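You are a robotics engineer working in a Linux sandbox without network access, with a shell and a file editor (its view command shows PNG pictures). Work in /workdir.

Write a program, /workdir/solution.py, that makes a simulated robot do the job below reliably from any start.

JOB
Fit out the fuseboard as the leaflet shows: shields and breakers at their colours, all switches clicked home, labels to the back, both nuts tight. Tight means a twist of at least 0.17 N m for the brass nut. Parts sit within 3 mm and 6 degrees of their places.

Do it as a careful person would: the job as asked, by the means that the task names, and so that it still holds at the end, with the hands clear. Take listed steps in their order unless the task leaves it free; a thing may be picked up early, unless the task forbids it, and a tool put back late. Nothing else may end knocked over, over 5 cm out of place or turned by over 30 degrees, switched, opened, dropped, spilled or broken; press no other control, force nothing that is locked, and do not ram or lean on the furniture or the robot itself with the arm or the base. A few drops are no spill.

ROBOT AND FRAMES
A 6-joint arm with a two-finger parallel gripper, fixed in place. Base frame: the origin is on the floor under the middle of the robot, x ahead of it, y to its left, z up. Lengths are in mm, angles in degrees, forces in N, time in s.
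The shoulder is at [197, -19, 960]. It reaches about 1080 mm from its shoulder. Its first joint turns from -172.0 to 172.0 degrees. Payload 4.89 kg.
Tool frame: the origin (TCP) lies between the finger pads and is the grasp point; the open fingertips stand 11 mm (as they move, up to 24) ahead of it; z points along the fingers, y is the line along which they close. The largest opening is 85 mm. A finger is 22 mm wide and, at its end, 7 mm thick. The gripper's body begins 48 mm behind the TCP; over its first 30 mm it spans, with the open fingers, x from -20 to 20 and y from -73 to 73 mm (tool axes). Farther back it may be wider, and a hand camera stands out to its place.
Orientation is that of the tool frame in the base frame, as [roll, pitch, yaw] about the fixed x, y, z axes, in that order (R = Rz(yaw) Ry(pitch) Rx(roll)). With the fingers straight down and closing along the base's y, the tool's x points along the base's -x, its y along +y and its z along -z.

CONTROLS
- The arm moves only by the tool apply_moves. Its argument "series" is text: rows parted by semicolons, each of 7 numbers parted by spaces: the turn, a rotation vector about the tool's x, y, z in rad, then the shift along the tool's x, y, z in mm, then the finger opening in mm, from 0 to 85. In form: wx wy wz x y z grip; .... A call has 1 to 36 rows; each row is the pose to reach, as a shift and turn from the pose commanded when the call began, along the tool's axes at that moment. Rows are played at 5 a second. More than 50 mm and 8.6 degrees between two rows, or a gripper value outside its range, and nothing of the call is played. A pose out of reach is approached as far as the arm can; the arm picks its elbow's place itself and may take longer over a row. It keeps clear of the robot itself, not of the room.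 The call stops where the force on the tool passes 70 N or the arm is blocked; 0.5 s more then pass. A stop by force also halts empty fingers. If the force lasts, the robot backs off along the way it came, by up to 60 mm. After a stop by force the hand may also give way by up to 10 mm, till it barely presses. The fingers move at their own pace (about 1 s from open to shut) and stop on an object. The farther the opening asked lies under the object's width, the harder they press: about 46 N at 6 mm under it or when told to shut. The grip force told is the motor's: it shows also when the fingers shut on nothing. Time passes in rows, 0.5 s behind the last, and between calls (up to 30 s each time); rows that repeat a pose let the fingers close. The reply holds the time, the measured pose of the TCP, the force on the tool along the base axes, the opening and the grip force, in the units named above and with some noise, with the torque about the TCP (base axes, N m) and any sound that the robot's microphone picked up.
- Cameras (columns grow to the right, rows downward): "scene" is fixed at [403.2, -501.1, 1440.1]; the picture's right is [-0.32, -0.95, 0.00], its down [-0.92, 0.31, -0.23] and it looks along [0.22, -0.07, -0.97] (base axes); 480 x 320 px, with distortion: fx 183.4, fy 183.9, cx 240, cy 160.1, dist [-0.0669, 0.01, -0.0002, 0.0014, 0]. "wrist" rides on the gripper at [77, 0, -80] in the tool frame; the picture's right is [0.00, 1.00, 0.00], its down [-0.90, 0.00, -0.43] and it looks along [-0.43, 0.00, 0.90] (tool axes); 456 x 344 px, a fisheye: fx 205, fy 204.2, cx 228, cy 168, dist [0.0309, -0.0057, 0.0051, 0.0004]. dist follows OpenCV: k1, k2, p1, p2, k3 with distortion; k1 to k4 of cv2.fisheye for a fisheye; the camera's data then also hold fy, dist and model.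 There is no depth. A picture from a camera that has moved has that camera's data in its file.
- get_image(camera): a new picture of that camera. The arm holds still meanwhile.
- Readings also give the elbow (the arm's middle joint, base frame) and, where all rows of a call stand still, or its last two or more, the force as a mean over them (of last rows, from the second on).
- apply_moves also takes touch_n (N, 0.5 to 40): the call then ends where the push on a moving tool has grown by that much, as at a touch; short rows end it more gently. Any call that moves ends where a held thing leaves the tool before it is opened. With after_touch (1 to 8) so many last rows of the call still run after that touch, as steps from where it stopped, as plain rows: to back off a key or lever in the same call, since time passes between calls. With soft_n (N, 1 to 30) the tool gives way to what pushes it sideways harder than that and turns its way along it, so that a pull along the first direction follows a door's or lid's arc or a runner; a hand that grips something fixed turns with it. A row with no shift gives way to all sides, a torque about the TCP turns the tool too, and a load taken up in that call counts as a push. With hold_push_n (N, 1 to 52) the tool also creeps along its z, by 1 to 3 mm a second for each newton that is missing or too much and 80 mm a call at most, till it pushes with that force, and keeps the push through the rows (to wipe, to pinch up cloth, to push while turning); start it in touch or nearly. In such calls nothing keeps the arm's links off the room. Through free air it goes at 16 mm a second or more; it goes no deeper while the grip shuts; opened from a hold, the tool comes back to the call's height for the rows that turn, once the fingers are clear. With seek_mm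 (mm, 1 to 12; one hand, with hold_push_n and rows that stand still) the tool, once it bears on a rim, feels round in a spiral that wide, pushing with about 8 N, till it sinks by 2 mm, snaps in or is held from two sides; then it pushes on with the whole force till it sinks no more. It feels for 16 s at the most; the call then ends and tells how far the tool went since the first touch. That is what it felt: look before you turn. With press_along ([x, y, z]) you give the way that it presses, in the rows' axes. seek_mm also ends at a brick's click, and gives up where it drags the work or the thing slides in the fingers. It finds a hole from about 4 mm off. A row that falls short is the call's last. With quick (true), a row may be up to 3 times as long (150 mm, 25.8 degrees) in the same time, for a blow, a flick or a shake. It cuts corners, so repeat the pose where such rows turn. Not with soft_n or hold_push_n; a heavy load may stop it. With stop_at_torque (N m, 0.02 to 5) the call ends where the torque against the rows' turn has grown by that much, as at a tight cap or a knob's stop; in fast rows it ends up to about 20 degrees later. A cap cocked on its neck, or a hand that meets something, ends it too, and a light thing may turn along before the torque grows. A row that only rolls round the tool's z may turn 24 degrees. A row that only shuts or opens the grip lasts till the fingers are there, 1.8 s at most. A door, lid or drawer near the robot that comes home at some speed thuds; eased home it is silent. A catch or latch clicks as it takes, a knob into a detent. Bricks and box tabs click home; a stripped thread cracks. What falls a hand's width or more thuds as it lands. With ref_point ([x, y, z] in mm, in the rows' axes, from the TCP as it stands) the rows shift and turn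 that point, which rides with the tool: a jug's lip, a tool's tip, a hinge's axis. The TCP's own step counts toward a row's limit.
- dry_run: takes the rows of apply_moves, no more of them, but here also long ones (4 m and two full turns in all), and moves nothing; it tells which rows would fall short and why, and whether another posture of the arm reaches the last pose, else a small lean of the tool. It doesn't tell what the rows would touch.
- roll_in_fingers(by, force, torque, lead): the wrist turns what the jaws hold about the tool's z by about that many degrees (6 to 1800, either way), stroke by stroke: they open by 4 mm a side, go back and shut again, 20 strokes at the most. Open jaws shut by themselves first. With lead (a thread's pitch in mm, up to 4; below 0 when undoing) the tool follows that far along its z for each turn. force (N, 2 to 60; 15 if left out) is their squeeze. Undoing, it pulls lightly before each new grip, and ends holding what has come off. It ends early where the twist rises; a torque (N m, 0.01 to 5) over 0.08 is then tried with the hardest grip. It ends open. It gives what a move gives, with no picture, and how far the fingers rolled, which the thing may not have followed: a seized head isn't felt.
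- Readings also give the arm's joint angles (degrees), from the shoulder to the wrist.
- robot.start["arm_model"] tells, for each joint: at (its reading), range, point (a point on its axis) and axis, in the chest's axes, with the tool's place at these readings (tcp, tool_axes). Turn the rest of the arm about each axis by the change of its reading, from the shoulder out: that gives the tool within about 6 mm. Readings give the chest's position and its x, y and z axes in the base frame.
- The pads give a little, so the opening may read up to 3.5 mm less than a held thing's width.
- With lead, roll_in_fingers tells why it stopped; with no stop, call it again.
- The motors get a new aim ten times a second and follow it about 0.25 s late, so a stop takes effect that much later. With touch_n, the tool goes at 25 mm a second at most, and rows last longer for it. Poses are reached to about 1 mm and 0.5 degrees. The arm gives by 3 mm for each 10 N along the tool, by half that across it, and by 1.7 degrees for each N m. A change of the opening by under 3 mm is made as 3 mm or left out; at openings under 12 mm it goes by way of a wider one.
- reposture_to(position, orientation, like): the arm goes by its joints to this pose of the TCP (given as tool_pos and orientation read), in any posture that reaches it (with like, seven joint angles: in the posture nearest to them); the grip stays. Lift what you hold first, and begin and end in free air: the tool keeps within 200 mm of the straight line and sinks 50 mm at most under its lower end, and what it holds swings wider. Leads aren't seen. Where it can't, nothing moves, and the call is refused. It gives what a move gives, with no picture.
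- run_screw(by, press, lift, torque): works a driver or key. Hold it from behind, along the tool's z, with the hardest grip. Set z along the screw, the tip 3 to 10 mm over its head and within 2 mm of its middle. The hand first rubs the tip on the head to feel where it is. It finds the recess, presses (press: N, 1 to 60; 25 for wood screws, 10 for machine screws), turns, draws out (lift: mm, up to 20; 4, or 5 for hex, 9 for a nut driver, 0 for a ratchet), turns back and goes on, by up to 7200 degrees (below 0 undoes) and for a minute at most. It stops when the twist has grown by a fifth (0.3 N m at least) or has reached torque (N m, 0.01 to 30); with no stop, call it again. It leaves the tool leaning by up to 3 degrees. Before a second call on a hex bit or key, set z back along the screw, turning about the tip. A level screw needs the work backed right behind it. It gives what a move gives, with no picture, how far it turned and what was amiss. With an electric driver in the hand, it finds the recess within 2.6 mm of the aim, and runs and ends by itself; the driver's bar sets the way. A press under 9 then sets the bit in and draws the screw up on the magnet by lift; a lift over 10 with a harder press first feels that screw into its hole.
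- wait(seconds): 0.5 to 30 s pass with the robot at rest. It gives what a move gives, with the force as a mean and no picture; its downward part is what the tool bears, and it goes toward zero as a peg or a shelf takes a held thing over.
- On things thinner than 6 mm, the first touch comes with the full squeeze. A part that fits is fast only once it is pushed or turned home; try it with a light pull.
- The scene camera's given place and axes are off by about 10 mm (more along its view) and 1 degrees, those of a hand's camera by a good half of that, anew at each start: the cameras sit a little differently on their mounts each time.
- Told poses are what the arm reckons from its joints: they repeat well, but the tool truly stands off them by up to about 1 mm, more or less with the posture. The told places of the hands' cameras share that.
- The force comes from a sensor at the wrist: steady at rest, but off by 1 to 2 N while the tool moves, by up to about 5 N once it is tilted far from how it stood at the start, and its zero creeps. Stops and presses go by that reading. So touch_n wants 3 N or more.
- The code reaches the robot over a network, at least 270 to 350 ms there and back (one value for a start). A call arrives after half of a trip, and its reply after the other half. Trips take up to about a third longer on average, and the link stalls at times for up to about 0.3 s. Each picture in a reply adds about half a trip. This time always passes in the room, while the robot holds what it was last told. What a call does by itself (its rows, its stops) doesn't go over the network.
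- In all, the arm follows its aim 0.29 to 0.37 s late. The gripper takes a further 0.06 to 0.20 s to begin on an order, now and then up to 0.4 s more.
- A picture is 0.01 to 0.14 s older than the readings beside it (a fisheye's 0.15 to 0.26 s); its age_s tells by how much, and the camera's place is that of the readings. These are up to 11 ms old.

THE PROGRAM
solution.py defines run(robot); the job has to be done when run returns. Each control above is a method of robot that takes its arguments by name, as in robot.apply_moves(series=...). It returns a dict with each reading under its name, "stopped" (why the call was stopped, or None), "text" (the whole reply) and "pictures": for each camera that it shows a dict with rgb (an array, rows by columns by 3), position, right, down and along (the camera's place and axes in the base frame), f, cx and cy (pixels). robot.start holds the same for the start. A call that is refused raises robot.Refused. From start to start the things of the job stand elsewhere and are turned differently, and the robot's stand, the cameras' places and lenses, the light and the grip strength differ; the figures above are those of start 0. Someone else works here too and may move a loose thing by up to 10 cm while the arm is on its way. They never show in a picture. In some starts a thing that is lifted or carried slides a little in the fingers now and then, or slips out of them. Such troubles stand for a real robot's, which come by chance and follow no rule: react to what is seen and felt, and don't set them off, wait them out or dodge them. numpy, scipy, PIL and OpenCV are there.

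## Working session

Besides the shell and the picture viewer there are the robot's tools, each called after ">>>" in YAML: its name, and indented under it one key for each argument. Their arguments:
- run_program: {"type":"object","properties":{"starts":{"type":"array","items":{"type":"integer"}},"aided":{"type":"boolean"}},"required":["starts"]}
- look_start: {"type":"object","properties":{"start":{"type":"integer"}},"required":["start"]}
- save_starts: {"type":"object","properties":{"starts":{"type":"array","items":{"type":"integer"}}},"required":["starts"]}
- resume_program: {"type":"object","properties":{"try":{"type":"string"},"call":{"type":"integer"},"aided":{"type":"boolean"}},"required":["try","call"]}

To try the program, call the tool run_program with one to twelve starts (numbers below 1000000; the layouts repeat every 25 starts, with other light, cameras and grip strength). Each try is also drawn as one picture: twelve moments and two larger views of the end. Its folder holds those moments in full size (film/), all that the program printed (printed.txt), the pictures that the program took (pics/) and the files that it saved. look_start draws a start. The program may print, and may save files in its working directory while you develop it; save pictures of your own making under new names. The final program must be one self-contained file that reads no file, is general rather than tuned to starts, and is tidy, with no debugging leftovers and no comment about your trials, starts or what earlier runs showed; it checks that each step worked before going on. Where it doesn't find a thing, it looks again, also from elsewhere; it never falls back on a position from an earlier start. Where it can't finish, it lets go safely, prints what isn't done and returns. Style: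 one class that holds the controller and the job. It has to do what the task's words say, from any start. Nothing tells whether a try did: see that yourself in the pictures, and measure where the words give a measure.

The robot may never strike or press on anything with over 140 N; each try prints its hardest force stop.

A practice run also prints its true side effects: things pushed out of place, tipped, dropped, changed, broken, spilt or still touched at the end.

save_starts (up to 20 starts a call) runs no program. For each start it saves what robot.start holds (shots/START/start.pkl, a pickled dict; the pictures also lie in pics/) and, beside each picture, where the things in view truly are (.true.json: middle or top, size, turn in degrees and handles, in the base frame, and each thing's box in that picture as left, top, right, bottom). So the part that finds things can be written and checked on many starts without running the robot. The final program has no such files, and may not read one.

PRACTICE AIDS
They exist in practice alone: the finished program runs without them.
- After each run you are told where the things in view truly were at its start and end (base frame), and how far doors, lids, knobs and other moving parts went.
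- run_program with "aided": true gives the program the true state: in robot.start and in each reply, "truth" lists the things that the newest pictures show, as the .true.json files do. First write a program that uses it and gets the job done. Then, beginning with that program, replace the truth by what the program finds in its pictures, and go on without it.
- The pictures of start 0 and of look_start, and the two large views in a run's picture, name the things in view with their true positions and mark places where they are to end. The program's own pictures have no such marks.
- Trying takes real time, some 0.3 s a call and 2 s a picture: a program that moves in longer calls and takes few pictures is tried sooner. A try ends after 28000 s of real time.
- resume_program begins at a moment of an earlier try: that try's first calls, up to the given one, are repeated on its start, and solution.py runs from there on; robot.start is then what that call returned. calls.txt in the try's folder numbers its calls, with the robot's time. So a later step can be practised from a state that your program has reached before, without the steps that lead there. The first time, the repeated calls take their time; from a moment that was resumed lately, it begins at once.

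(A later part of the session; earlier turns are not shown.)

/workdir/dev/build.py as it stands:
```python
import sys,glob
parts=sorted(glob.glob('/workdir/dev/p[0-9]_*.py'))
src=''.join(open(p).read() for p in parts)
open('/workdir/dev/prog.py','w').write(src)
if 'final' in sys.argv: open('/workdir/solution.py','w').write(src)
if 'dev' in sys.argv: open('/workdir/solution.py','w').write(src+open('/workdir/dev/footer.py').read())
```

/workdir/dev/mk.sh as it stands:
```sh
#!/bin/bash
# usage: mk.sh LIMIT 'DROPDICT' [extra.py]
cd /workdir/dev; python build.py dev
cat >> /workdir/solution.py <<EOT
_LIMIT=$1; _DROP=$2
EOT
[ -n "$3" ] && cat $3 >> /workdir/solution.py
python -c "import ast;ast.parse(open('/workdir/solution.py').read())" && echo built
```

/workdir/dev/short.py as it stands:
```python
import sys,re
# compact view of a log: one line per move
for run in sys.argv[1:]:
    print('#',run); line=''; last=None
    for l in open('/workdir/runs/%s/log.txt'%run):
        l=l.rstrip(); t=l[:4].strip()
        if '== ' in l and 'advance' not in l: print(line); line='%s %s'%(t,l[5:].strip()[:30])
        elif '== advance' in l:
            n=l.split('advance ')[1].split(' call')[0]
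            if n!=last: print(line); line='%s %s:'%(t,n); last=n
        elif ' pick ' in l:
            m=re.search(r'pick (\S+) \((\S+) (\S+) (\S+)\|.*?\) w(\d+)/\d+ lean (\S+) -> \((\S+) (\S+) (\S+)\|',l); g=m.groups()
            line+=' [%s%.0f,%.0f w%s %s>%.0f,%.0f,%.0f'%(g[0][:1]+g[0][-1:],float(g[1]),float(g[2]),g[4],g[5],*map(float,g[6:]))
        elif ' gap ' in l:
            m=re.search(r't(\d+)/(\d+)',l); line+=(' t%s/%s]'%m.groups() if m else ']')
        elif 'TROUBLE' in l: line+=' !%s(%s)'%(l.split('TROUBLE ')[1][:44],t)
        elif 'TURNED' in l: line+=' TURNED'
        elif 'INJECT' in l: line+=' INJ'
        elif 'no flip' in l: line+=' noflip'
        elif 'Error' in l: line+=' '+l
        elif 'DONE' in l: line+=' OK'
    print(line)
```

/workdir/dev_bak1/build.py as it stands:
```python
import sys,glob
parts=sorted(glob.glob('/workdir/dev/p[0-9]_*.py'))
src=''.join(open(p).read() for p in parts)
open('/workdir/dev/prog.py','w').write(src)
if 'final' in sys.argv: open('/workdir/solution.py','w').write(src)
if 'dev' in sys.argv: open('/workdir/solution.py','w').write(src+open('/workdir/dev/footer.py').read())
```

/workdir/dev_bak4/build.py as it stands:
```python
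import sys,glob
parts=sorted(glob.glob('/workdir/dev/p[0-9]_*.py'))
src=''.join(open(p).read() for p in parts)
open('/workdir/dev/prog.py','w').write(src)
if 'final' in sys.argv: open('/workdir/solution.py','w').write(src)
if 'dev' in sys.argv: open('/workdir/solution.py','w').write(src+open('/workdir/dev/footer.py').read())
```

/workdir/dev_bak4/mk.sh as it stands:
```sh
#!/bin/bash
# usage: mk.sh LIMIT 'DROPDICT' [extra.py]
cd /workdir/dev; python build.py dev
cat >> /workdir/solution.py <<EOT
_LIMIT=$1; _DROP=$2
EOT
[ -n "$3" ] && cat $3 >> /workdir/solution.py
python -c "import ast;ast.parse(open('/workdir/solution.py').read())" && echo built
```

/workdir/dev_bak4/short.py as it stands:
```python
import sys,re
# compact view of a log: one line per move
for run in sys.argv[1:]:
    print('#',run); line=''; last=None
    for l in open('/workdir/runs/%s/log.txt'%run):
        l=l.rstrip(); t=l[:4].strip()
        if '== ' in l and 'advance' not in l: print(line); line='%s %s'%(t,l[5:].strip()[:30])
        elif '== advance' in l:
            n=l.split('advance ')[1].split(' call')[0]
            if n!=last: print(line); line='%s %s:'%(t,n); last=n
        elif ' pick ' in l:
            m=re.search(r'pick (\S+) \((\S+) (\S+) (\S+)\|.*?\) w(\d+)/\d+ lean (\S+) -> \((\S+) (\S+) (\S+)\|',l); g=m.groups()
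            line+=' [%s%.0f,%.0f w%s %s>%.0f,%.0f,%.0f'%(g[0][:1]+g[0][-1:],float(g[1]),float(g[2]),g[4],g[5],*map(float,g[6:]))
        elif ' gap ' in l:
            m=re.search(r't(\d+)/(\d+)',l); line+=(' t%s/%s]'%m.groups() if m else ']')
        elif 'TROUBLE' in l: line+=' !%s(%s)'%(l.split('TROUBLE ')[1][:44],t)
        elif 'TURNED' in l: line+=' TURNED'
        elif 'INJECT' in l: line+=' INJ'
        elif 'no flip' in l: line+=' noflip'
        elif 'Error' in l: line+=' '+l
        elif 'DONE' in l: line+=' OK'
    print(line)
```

>>> resume_program:
  try: "030_start31"
  call: 189
  aided: true

```text
start 31: the program ran to its end; ended at 553 s after 60 calls; force stops 0; side effects: none; picture: runs/032_start31/film.png
truly, at the start (base frame, mm): green shield middle [540.0, -323.0, 758.0], turned -135.0 degrees; red shield middle [455.0, -408.0, 758.0], turned -135.0 degrees; yellow shield middle [421.0, -283.0, 758.0], turned -136.0 degrees; blue shield middle [478.0, -204.0, 757.0], turned -66.0 degrees; orange shield middle [498.0, -366.0, 758.0], turned -135.0 degrees; white shield middle [375.0, -341.0, 758.0], turned -97.0 degrees; cover frame middle [234.0, -506.0, 757.0], turned -135.0 degrees; green-labelled breaker middle [129.0, -805.0, 787.0], turned -135.0 degrees; red-labelled breaker middle [41.0, -619.0, 763.0], turned -25.0 degrees; yellow-labelled breaker middle [87.0, -847.0, 787.0], turned -135.0 degrees; blue-labelled breaker middle [-40.0, -681.0, 763.0], turned 150.0 degrees; orange-labelled breaker middle [64.0, -750.0, 787.0], turned 20.0 degrees; white-labelled breaker middle [172.0, -763.0, 787.0], turned -135.0 degrees; main switch block middle [676.0, -425.0, 770.0], turned -4.0 degrees; brass nut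 middle [591.0, -491.0, 761.0], turned 108.0 degrees; brass nut middle [655.0, -480.0, 752.0], turned 51.0 degrees
truly, at the end (base frame, mm): green shield middle [418.0, -551.0, 793.0], turned -135.0 degrees; red shield middle [396.0, -572.0, 793.0], turned -135.0 degrees; yellow shield middle [375.0, -594.0, 793.0], turned -135.0 degrees; blue shield middle [354.0, -615.0, 793.0], turned -135.0 degrees; orange shield middle [333.0, -636.0, 793.0], turned -135.0 degrees; white shield middle [312.0, -657.0, 793.0], turned -135.0 degrees; cover frame middle [235.0, -506.0, 757.0], turned -135.0 degrees; green-labelled breaker middle [418.0, -551.0, 811.0], turned -135.0 degrees; red-labelled breaker middle [41.0, -619.0, 763.0], turned -30.0 degrees; yellow-labelled breaker middle [87.0, -848.0, 787.0], turned -135.0 degrees; blue-labelled breaker middle [-40.0, -681.0, 763.0], turned 160.0 degrees; orange-labelled breaker middle [64.0, -750.0, 787.0], turned 18.0 degrees; white-labelled breaker middle [172.0, -763.0, 787.0], turned -135.0 degrees; main switch block middle [676.0, -425.0, 770.0], turned -4.0 degrees; brass nut middle [591.0, -491.0, 761.0], turned 108.0 degrees; brass nut middle [655.0, -480.0, 752.0], turned 51.0 degrees
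The fuseboard is fitted out.
robot 553 s, real 185 s, cpu 18 s, 43 calls, 18 pics
```

```bash
cd /workdir/dev; python short.py 032_start31
```

```text
# 032_start31

413 == hunt True
430 green breaker: [br1,-5 w52 45/45>226,-144,36 t90/90] [br226,-144 w52 0/0>-98,0,59 t0/0] OK
536 == audit
```

```bash
cd /workdir/dev; grep -h "fingers rolled" ../runs/030_start{51,28,27}/log.txt | grep -v NEWLINE | cut -c1-230 | tail -8; grep -h "NEWLINE" ../runs/030_start*/log.txt | cut -c6- | sed -e 's/[-0-9.]\+/#/g' | cut -c1-150 | sort | uniq -c | sort -rn | tail -14; ./mk.sh 3600 "{'shield':0.12,'breaker':0.25,'main':0.4,'cover':0.6,'nut':0.5}"
```

```text
1634     call (148.0 -0.4 93.3) F [ 0.8 -0.7 -1.2] g 36.0  fingers rolled: 900.0
1670     call (147.9 0.1 92.3) F [ 0.6 -1.  -1. ] g 36.7 the twist at the wrist rose to the torque asked for fingers rolled: 279.0
1217     call (-148.0 -0.3 96.6) F [ 1.1 -0.2  0.4] g 37.3  fingers rolled: 950.0
1283     call (-148.0 -0.4 95.6) F [1.  0.5 0.4] g 37.3  fingers rolled: 900.0
1320     call (-148.5 -0.4 95.2) F [0.9 0.1 0.2] g 37.0 the twist at the wrist rose to the torque asked for fingers rolled: 303.0
1545     call (148.5 -0.3 95.8) F [ 0.7 -0.3  0.5] g 37.6  fingers rolled: 1130.0
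1611     call (148.5 -0.4 94.1) F [ 0.5 -0.3  0.3] g 37.3  fingers rolled: 900.0
1637     call (149.2 -0.3 93.6) F [ 0.4 -0.1  0.8] g 37.0 the twist at the wrist rose to the torque asked for fingers rolled: 127.0
      8 NEWLINE joint angles: [#, #, #, #, #, #, #]
      8 NEWLINE gripper_force: #
      8 NEWLINE finger_gap: #
      8 NEWLINE elbow: [#, #, #]
      8 NEWLINE contact_force: [#, #, #]
      8 NEWLINE chest position: [#, #, #]
      8 NEWLINE chest axes: [[#, #, #], [#, #, #], [#, #, #]]
      7 NEWLINE the tool went since the first touch: [#, #, #]
      7 NEWLINE stopped in row #: it sank and bears again, or is held from two sides; the commanded pose is now the measured one
      6 NEWLINE strokes: #
      6 NEWLINE stopped: the twist at the wrist rose to the torque asked for
      6 NEWLINE heard: snap
      6 NEWLINE fingers rolled: #
      2 NEWLINE heard: thud
built
```

>>> run_program:
  starts: [29,30,33,36,37,39,43,48]
  aided: true

```text
start 29: the program ran to its end; ended at 2281 s after 922 calls; force stops 0; side effects: none; picture: runs/033_start29/film.png
truly, at the start (base frame, mm): green shield middle [719.0, -219.0, 754.0], turned -66.0 degrees; red shield middle [597.0, -338.0, 758.0], turned -135.0 degrees; yellow shield middle [572.0, -228.0, 758.0], turned -135.0 degrees; blue shield middle [663.0, -163.0, 753.0], turned -39.0 degrees; orange shield middle [639.0, -295.0, 758.0], turned -135.0 degrees; white shield middle [515.0, -280.0, 758.0], turned -37.0 degrees; cover frame middle [376.0, -435.0, 757.0], turned -135.0 degrees; green-labelled breaker middle [257.0, -713.0, 787.0], turned 17.0 degrees; red-labelled breaker middle [142.0, -573.0, 763.0], turned 167.0 degrees; yellow-labelled breaker middle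 [228.0, -777.0, 787.0], turned -135.0 degrees; blue-labelled breaker middle [92.0, -635.0, 763.0], turned -46.0 degrees; orange-labelled breaker middle [186.0, -649.0, 787.0], turned -135.0 degrees; white-labelled breaker middle [313.0, -692.0, 787.0], turned -135.0 degrees; main switch block middle [778.0, -388.0, 770.0], turned -50.0 degrees; brass nut middle [670.0, -349.0, 761.0], turned -116.0 degrees; brass nut middle [710.0, -422.0, 761.0], turned -135.0 degrees
truly, at the end (base frame, mm): yellow shield middle [517.0, -524.0, 793.0], turned -135.0 degrees; cover frame middle [490.0, -550.0, 806.0], turned -135.0 degrees; green-labelled breaker middle [560.0, -481.0, 811.0], turned -135.0 degrees; red-labelled breaker middle [538.0, -502.0, 811.0], turned -135.0 degrees; yellow-labelled breaker middle [517.0, -523.0, 811.0], turned -135.0 degrees; blue-labelled breaker middle [496.0, -544.0, 811.0], turned -135.0 degrees; orange-labelled breaker middle [474.0, -566.0, 811.0], turned -135.0 degrees; white-labelled breaker middle [453.0, -587.0, 811.0], turned -135.0 degrees; main switch block middle [424.0, -616.0, 808.0], turned -135.0 degrees; brass nut middle [385.0, -654.0, 823.0], turned 27.0 degrees; spare fuseboard middle [482.0, -542.0, 787.0], turned -135.0 degrees; grey work board middle [439.0, -499.0, 758.0], turned -135.0 degrees; leaflet middle [652.0, -712.0, 874.0], turned -134.0 degrees
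The fuseboard is fitted out.
robot 2281 s, real 2942 s, cpu 100 s, 632 calls, 291 pics

start 30: the program ran to its end; ended at 1860 s after 702 calls; force stops 0; side effects: none; picture: runs/033_start30/film.png
truly, at the start (base frame, mm): green shield middle [656.0, -260.0, 758.0], turned 74.0 degrees; red shield middle [561.0, -373.0, 758.0], turned -135.0 degrees; yellow shield middle [536.0, -263.0, 758.0], turned -135.0 degrees; blue shield middle [551.0, -175.0, 758.0], turned -66.0 degrees; orange shield middle [604.0, -330.0, 758.0], turned -135.0 degrees; white shield middle [494.0, -306.0, 758.0], turned -135.0 degrees; cover frame middle [341.0, -471.0, 757.0], turned -135.0 degrees; green-labelled breaker middle [235.0, -770.0, 787.0], turned -135.0 degrees; red-labelled breaker middle [157.0, -591.0, 763.0], turned -109.0 degrees; yellow-labelled breaker middle [166.0, -803.0, 787.0], turned -173.0 degrees; blue-labelled breaker middle [62.0, -659.0, 763.0], turned 63.0 degrees; orange-labelled breaker middle [150.0, -685.0, 787.0], turned -135.0 degrees; white-labelled breaker middle [278.0, -727.0, 787.0], turned -135.0 degrees; main switch block middle [787.0, -443.0, 759.0], turned -61.0 degrees; brass nut middle [648.0, -394.0, 761.0], turned 26.0 degrees; brass nut middle [653.0, -486.0, 761.0], turned 179.0 degrees
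truly, at the end (base frame, mm): cover frame middle [455.0, -584.0, 806.0], turned -135.0 degrees; green-labelled breaker middle [524.0, -515.0, 811.0], turned -135.0 degrees; red-labelled breaker middle [503.0, -536.0, 811.0], turned -135.0 degrees; yellow-labelled breaker middle [481.0, -557.0, 811.0], turned -135.0 degrees; blue-labelled breaker middle [460.0, -579.0, 811.0], turned -135.0 degrees; orange-labelled breaker middle [439.0, -600.0, 811.0], turned -135.0 degrees; white-labelled breaker middle [418.0, -621.0, 811.0], turned -135.0 degrees; main switch block middle [389.0, -650.0, 808.0], turned -135.0 degrees; brass nut middle [350.0, -689.0, 823.0], turned -15.0 degrees; brass nut middle [559.0, -480.0, 823.0], turned 158.0 degrees; spare fuseboard middle [446.0, -576.0, 787.0], turned -135.0 degrees; grey work board middle [404.0, -534.0, 758.0], turned -135.0 degrees; leaflet middle [617.0, -747.0, 874.0], turned -134.0 degrees
The fuseboard is fitted out.
robot 1860 s, real 2442 s, cpu 79 s, 476 calls, 227 pics

start 33: the program ran to its end; ended at 2174 s after 851 calls; force stops 0; side effects: none; picture: runs/033_start33/film.png
truly, at the start (base frame, mm): green shield middle [696.0, -270.0, 755.0], turned -30.0 degrees; red shield middle [560.0, -383.0, 758.0], turned -112.0 degrees; yellow shield middle [536.0, -263.0, 758.0], turned -135.0 degrees; blue shield middle [579.0, -221.0, 758.0], turned -135.0 degrees; orange shield middle [604.0, -330.0, 758.0], turned -135.0 degrees; white shield middle [472.0, -300.0, 758.0], turned -78.0 degrees; cover frame middle [341.0, -471.0, 757.0], turned -135.0 degrees; green-labelled breaker middle [235.0, -770.0, 787.0], turned -135.0 degrees; red-labelled breaker middle [193.0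, -642.0, 787.0], turned -135.0 degrees; yellow-labelled breaker middle [193.0, -812.0, 787.0], turned -135.0 degrees; blue-labelled breaker middle [66.0, -673.0, 763.0], turned -37.0 degrees; orange-labelled breaker middle [112.0, -622.0, 763.0], turned 59.0 degrees; white-labelled breaker middle [278.0, -727.0, 787.0], turned -135.0 degrees; main switch block middle [772.0, -410.0, 770.0], turned -49.0 degrees; brass nut middle [632.0, -415.0, 761.0], turned -135.0 degrees; brass nut middle [634.0, -526.0, 761.0], turned -93.0 degrees
truly, at the end (base frame, mm): cover frame middle [454.0, -585.0, 806.0], turned -135.0 degrees; green-labelled breaker middle [524.0, -516.0, 811.0], turned -135.0 degrees; red-labelled breaker middle [502.0, -537.0, 811.0], turned -135.0 degrees; yellow-labelled breaker middle [481.0, -558.0, 811.0], turned -134.0 degrees; blue-labelled breaker middle [460.0, -579.0, 811.0], turned -135.0 degrees; orange-labelled breaker middle [439.0, -600.0, 811.0], turned -135.0 degrees; white-labelled breaker middle [418.0, -622.0, 811.0], turned -135.0 degrees; main switch block middle [389.0, -651.0, 808.0], turned -135.0 degrees; brass nut middle [559.0, -480.0, 823.0], turned -166.0 degrees; brass nut middle [350.0, -689.0, 823.0], turned -135.0 degrees; spare fuseboard middle [446.0, -576.0, 787.0], turned -135.0 degrees; grey work board middle [404.0, -534.0, 758.0], turned -135.0 degrees; leaflet middle [604.0, -742.0, 873.0], turned -133.0 degrees
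The fuseboard is fitted out.
robot 2174 s, real 2852 s, cpu 195 s, 562 calls, 290 pics

start 36: the program ran to its end; ended at 1994 s after 758 calls; force stops 0; side effects: none; picture: runs/033_start36/film.png
truly, at the start (base frame, mm): green shield middle [638.0, -295.0, 757.0], turned -27.0 degrees; red shield middle [526.0, -408.0, 758.0], turned -135.0 degrees; yellow shield middle [496.0, -257.0, 758.0], turned 1.0 degrees; blue shield middle [584.0, -236.0, 754.0], turned 37.0 degrees; orange shield middle [544.0, -333.0, 758.0], turned 110.0 degrees; white shield middle [459.0, -341.0, 758.0], turned -135.0 degrees; cover frame middle [305.0, -506.0, 757.0], turned -135.0 degrees; green-labelled breaker middle [200.0, -805.0, 787.0], turned -135.0 degrees; red-labelled breaker middle [117.0, -620.0, 763.0], turned -33.0 degrees; yellow-labelled breaker middle [157.0, -847.0, 787.0], turned -135.0 degrees; blue-labelled breaker middle [45.0, -750.0, 787.0], turned -92.0 degrees; orange-labelled breaker middle [80.0, -668.0, 763.0], turned -67.0 degrees; white-labelled breaker middle [242.0, -763.0, 787.0], turned -135.0 degrees; main switch block middle [733.0, -399.0, 770.0], turned 41.0 degrees; brass nut middle [612.0, -406.0, 761.0], turned 121.0 degrees; brass nut middle [593.0, -510.0, 761.0], turned -19.0 degrees
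truly, at the end (base frame, mm): cover frame middle [418.0, -620.0, 806.0], turned -135.0 degrees; green-labelled breaker middle [488.0, -551.0, 811.0], turned -135.0 degrees; red-labelled breaker middle [467.0, -572.0, 811.0], turned -136.0 degrees; yellow-labelled breaker middle [446.0, -593.0, 811.0], turned -135.0 degrees; blue-labelled breaker middle [425.0, -614.0, 811.0], turned -134.0 degrees; orange-labelled breaker middle [403.0, -636.0, 811.0], turned -134.0 degrees; white-labelled breaker middle [382.0, -657.0, 811.0], turned -135.0 degrees; main switch block middle [353.0, -686.0, 808.0], turned -135.0 degrees; brass nut middle [314.0, -725.0, 823.0], turned 7.0 degrees; brass nut middle [523.0, -515.0, 823.0], turned -36.0 degrees; spare fuseboard middle [410.0, -612.0, 787.0], turned -135.0 degrees; grey work board middle [369.0, -569.0, 758.0], turned -135.0 degrees; leaflet middle [581.0, -782.0, 874.0], turned -134.0 degrees
The fuseboard is fitted out.
robot 1994 s, real 2619 s, cpu 98 s, 521 calls, 238 pics

start 37: the program ran to its end; ended at 2465 s after 960 calls; force stops 0; side effects: none; picture: runs/033_start37/film.png
truly, at the start (base frame, mm): green shield middle [726.0, -235.0, 756.0], turned 114.0 degrees; red shield middle [597.0, -338.0, 758.0], turned -135.0 degrees; yellow shield middle [540.0, -201.0, 758.0], turned 138.0 degrees; blue shield middle [601.0, -138.0, 758.0], turned -31.0 degrees; orange shield middle [639.0, -295.0, 758.0], turned -135.0 degrees; white shield middle [578.0, -273.0, 758.0], turned -38.0 degrees; cover frame middle [376.0, -435.0, 757.0], turned -135.0 degrees; green-labelled breaker middle [271.0, -734.0, 787.0], turned -135.0 degrees; red-labelled breaker middle [180.0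, -569.0, 763.0], turned -31.0 degrees; yellow-labelled breaker middle [228.0, -777.0, 787.0], turned -135.0 degrees; blue-labelled breaker middle [103.0, -621.0, 763.0], turned -114.0 degrees; orange-labelled breaker middle [247.0, -665.0, 784.0], turned -42.0 degrees; white-labelled breaker middle [313.0, -692.0, 787.0], turned -135.0 degrees; main switch block middle [810.0, -340.0, 770.0], turned 29.0 degrees; brass nut middle [629.0, -397.0, 761.0], turned 131.0 degrees; brass nut middle [718.0, -391.0, 761.0], turned 80.0 degrees
truly, at the end (base frame, mm): cover frame middle [489.0, -549.0, 806.0], turned -135.0 degrees; green-labelled breaker middle [559.0, -480.0, 811.0], turned -135.0 degrees; red-labelled breaker middle [537.0, -501.0, 811.0], turned -135.0 degrees; yellow-labelled breaker middle [516.0, -522.0, 811.0], turned -136.0 degrees; blue-labelled breaker middle [495.0, -543.0, 811.0], turned -135.0 degrees; orange-labelled breaker middle [474.0, -564.0, 811.0], turned -135.0 degrees; white-labelled breaker middle [452.0, -586.0, 811.0], turned -135.0 degrees; main switch block middle [423.0, -615.0, 808.0], turned -135.0 degrees; brass nut middle [594.0, -444.0, 823.0], turned 113.0 degrees; brass nut middle [384.0, -653.0, 823.0], turned -1.0 degrees; spare fuseboard middle [481.0, -540.0, 787.0], turned -135.0 degrees; grey work board middle [439.0, -499.0, 758.0], turned -135.0 degrees; leaflet middle [652.0, -711.0, 874.0], turned -134.0 degrees
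The fuseboard is fitted out.
robot 2464 s, real 3146 s, cpu 207 s, 626 calls, 335 pics

start 39: the program ran to its end; ended at 1909 s after 717 calls; force stops 0; side effects: none; picture: runs/033_start39/film.png
truly, at the start (base frame, mm): green shield middle [573.0, -220.0, 754.0], turned 77.0 degrees; red shield middle [455.0, -338.0, 758.0], turned -135.0 degrees; yellow shield middle [418.0, -187.0, 758.0], turned -134.0 degrees; blue shield middle [513.0, -160.0, 755.0], turned 146.0 degrees; orange shield middle [497.0, -295.0, 758.0], turned -135.0 degrees; white shield middle [406.0, -284.0, 758.0], turned 151.0 degrees; cover frame middle [228.0, -426.0, 757.0], turned -127.0 degrees; green-labelled breaker middle [129.0, -734.0, 787.0], turned -135.0 degrees; red-labelled breaker middle [35.0, -563.0, 763.0], turned -90.0 degrees; yellow-labelled breaker middle [87.0, -777.0, 787.0], turned -135.0 degrees; blue-labelled breaker middle [-37.0, -646.0, 763.0], turned -51.0 degrees; orange-labelled breaker middle [74.0, -709.0, 763.0], turned -52.0 degrees; white-labelled breaker middle [171.0, -692.0, 787.0], turned -135.0 degrees; main switch block middle [584.0, -350.0, 791.0], turned 103.0 degrees; brass nut middle [547.0, -400.0, 761.0], turned 36.0 degrees; brass nut middle [617.0, -416.0, 761.0], turned 2.0 degrees
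truly, at the end (base frame, mm): cover frame middle [348.0, -549.0, 806.0], turned -135.0 degrees; green-labelled breaker middle [417.0, -480.0, 811.0], turned -135.0 degrees; red-labelled breaker middle [396.0, -502.0, 811.0], turned -136.0 degrees; yellow-labelled breaker middle [374.0, -523.0, 811.0], turned -136.0 degrees; blue-labelled breaker middle [353.0, -544.0, 811.0], turned -135.0 degrees; orange-labelled breaker middle [332.0, -565.0, 811.0], turned -135.0 degrees; white-labelled breaker middle [311.0, -586.0, 811.0], turned -135.0 degrees; main switch block middle [282.0, -615.0, 808.0], turned -135.0 degrees; brass nut middle [452.0, -445.0, 823.0], turned 23.0 degrees; brass nut middle [243.0, -654.0, 823.0], turned -51.0 degrees; spare fuseboard middle [339.0, -541.0, 787.0], turned -135.0 degrees; grey work board middle [298.0, -499.0, 758.0], turned -135.0 degrees; leaflet middle [485.0, -718.0, 873.0], turned -135.0 degrees
The fuseboard is fitted out.
robot 1909 s, real 2575 s, cpu 84 s, 497 calls, 221 pics

start 43: the program ran to its end; ended at 1775 s after 679 calls; force stops 0; side effects: none; picture: runs/033_start43/film.png
truly, at the start (base frame, mm): green shield middle [694.0, -219.0, 758.0], turned 177.0 degrees; red shield middle [597.0, -338.0, 758.0], turned -135.0 degrees; yellow shield middle [555.0, -204.0, 758.0], turned 92.0 degrees; blue shield middle [602.0, -131.0, 758.0], turned 34.0 degrees; orange shield middle [626.0, -289.0, 758.0], turned -126.0 degrees; white shield middle [529.0, -270.0, 758.0], turned -135.0 degrees; cover frame middle [376.0, -435.0, 757.0], turned -135.0 degrees; green-labelled breaker middle [271.0, -734.0, 787.0], turned -135.0 degrees; red-labelled breaker middle [203.0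, -551.0, 763.0], turned -50.0 degrees; yellow-labelled breaker middle [228.0, -777.0, 787.0], turned -135.0 degrees; blue-labelled breaker middle [100.0, -625.0, 763.0], turned 54.0 degrees; orange-labelled breaker middle [186.0, -649.0, 787.0], turned -135.0 degrees; white-labelled breaker middle [313.0, -692.0, 787.0], turned -135.0 degrees; main switch block middle [672.0, -308.0, 778.0], turned 142.0 degrees; brass nut middle [667.0, -380.0, 761.0], turned -135.0 degrees; brass nut middle [739.0, -402.0, 761.0], turned -176.0 degrees
truly, at the end (base frame, mm): cover frame middle [489.0, -551.0, 806.0], turned -135.0 degrees; green-labelled breaker middle [559.0, -481.0, 811.0], turned -135.0 degrees; red-labelled breaker middle [538.0, -502.0, 811.0], turned -135.0 degrees; yellow-labelled breaker middle [517.0, -523.0, 811.0], turned -135.0 degrees; blue-labelled breaker middle [496.0, -544.0, 811.0], turned -135.0 degrees; orange-labelled breaker middle [474.0, -566.0, 811.0], turned -136.0 degrees; white-labelled breaker middle [453.0, -587.0, 811.0], turned -135.0 degrees; main switch block middle [424.0, -616.0, 808.0], turned -135.0 degrees; brass nut middle [595.0, -445.0, 823.0], turned -159.0 degrees; brass nut middle [385.0, -655.0, 823.0], turned 43.0 degrees; spare fuseboard middle [482.0, -542.0, 787.0], turned -135.0 degrees; grey work board middle [439.0, -499.0, 758.0], turned -135.0 degrees; leaflet middle [647.0, -696.0, 873.0], turned -135.0 degrees
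The fuseboard is fitted out.
robot 1775 s, real 2482 s, cpu 91 s, 470 calls, 210 pics

start 48: the program ran to its end; ended at 2044 s after 795 calls; force stops 0; side effects: none; picture: runs/033_start48/film.png
truly, at the start (base frame, mm): green shield middle [611.0, -323.0, 758.0], turned -135.0 degrees; red shield middle [526.0, -408.0, 758.0], turned -135.0 degrees; yellow shield middle [501.0, -299.0, 758.0], turned -135.0 degrees; blue shield middle [515.0, -206.0, 758.0], turned -21.0 degrees; orange shield middle [568.0, -366.0, 758.0], turned -135.0 degrees; white shield middle [451.0, -304.0, 758.0], turned -135.0 degrees; cover frame middle [305.0, -506.0, 757.0], turned -135.0 degrees; green-labelled breaker middle [200.0, -805.0, 787.0], turned -135.0 degrees; red-labelled breaker middle [149.0, -646.0, 787.0], turned -103.0 degrees; yellow-labelled breaker middle [149.0, -858.0, 787.0], turned -44.0 degrees; blue-labelled breaker middle [27.0, -726.0, 763.0], turned -83.0 degrees; orange-labelled breaker middle [72.0, -664.0, 763.0], turned -75.0 degrees; white-labelled breaker middle [242.0, -763.0, 787.0], turned -135.0 degrees; main switch block middle [689.0, -518.0, 766.0], turned -45.0 degrees; brass nut middle [584.0, -443.0, 761.0], turned -44.0 degrees; brass nut middle [613.0, -541.0, 761.0], turned -148.0 degrees
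truly, at the end (base frame, mm): white shield middle [382.0, -657.0, 793.0], turned -135.0 degrees; cover frame middle [419.0, -620.0, 806.0], turned -135.0 degrees; green-labelled breaker middle [489.0, -551.0, 811.0], turned -135.0 degrees; red-labelled breaker middle [467.0, -572.0, 811.0], turned -135.0 degrees; yellow-labelled breaker middle [446.0, -593.0, 811.0], turned -135.0 degrees; blue-labelled breaker middle [425.0, -615.0, 811.0], turned -135.0 degrees; orange-labelled breaker middle [404.0, -636.0, 811.0], turned -135.0 degrees; white-labelled breaker middle [383.0, -657.0, 811.0], turned -135.0 degrees; main switch block middle [354.0, -686.0, 808.0], turned -135.0 degrees; brass nut middle [315.0, -725.0, 823.0], turned 166.0 degrees; brass nut middle [524.0, -515.0, 823.0], turned -155.0 degrees; spare fuseboard middle [411.0, -612.0, 787.0], turned -135.0 degrees; grey work board middle [369.0, -569.0, 758.0], turned -135.0 degrees; leaflet middle [565.0, -774.0, 873.0], turned -134.0 degrees
The fuseboard is fitted out.
robot 2044 s, real 2702 s, cpu 85 s, 551 calls, 245 pics
```

```bash
cd /workdir/dev; rm -rf ../dev_bak5; mkdir ../dev_bak5; cp *.py *.sh ../dev_bak5/; grep "follow nut" ../runs/033_start29/log.txt | tail -2 | cut -c1-130; grep -c INJECT ../runs/033*/log.txt | sed 's/.*start//; s/.log.txt//' | tr '\n' ' '; echo; grep -c slipped ../runs/033*/log.txt | sed 's/.*start//; s/.log.txt//' | tr '\n' ' '; echo; grep "TROUBLE\|hunt False\|straighten\|not home\|VALUEERR" ../runs/033*/log.txt | grep -v slipped | sed 's/.*start//; s/.log.txt//' | cut -c1-90
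```

```text
2274     follow nut v[289, 290, 291] q0.73 a1644 (-149.4 0.3 70.3|-3 4 60) moved 2.1/4.6 ERR(-1 0 -2 t5/0)
2274     follow nut v[289, 290, 291] q0.77 a1653 (148.2 0.5 70.9|0 4 30) moved 1.0/3.5 ERR(1 1 -1 t4/0)
29:7 30:4 33:4 36:4 37:4 39:5 43:2 48:4 
29:7 30:6 33:4 36:5 37:5 39:5 43:4 48:6 
29: 127 !! TROUBLE the grasp on a shield failed
29: 136 !! TROUBLE a shield is not where it was
29: 466     not home yellow shield [1.  2.  9.7]
29: 800     not home red shield [0.3 0.  6.1]
29:1937 == straighten
29:1937 !! TROUBLE no grasp for a nut
29:1962 !! TROUBLE a nut is not where it was
29:1990 == straighten
30:1177 !! TROUBLE a main seems to have moved
30:1189 !! TROUBLE a main is not where it was
33:1279 !! TROUBLE a cover is not where it was
33:1364 !! TROUBLE a cover is not where it was
33:1402 !! TROUBLE a cover is not where it was
33:1422 == hunt False
33:1500 == hunt False
33:1584 == hunt False
36: 584     not home red shield [0.2 0.1 7.7]
36: 604 !! TROUBLE a breaker seems to have moved
36: 616 !! TROUBLE a breaker is not where it was
37: 903 == hunt False
37: 976 == hunt False
37:1054 == hunt False
37:1168 !! TROUBLE a breaker seems to have moved
37:1603 == hunt False
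37:1716 !! TROUBLE a cover is not where it was
37:1736 == hunt False
48: 208 !! TROUBLE the grasp on a shield failed
```

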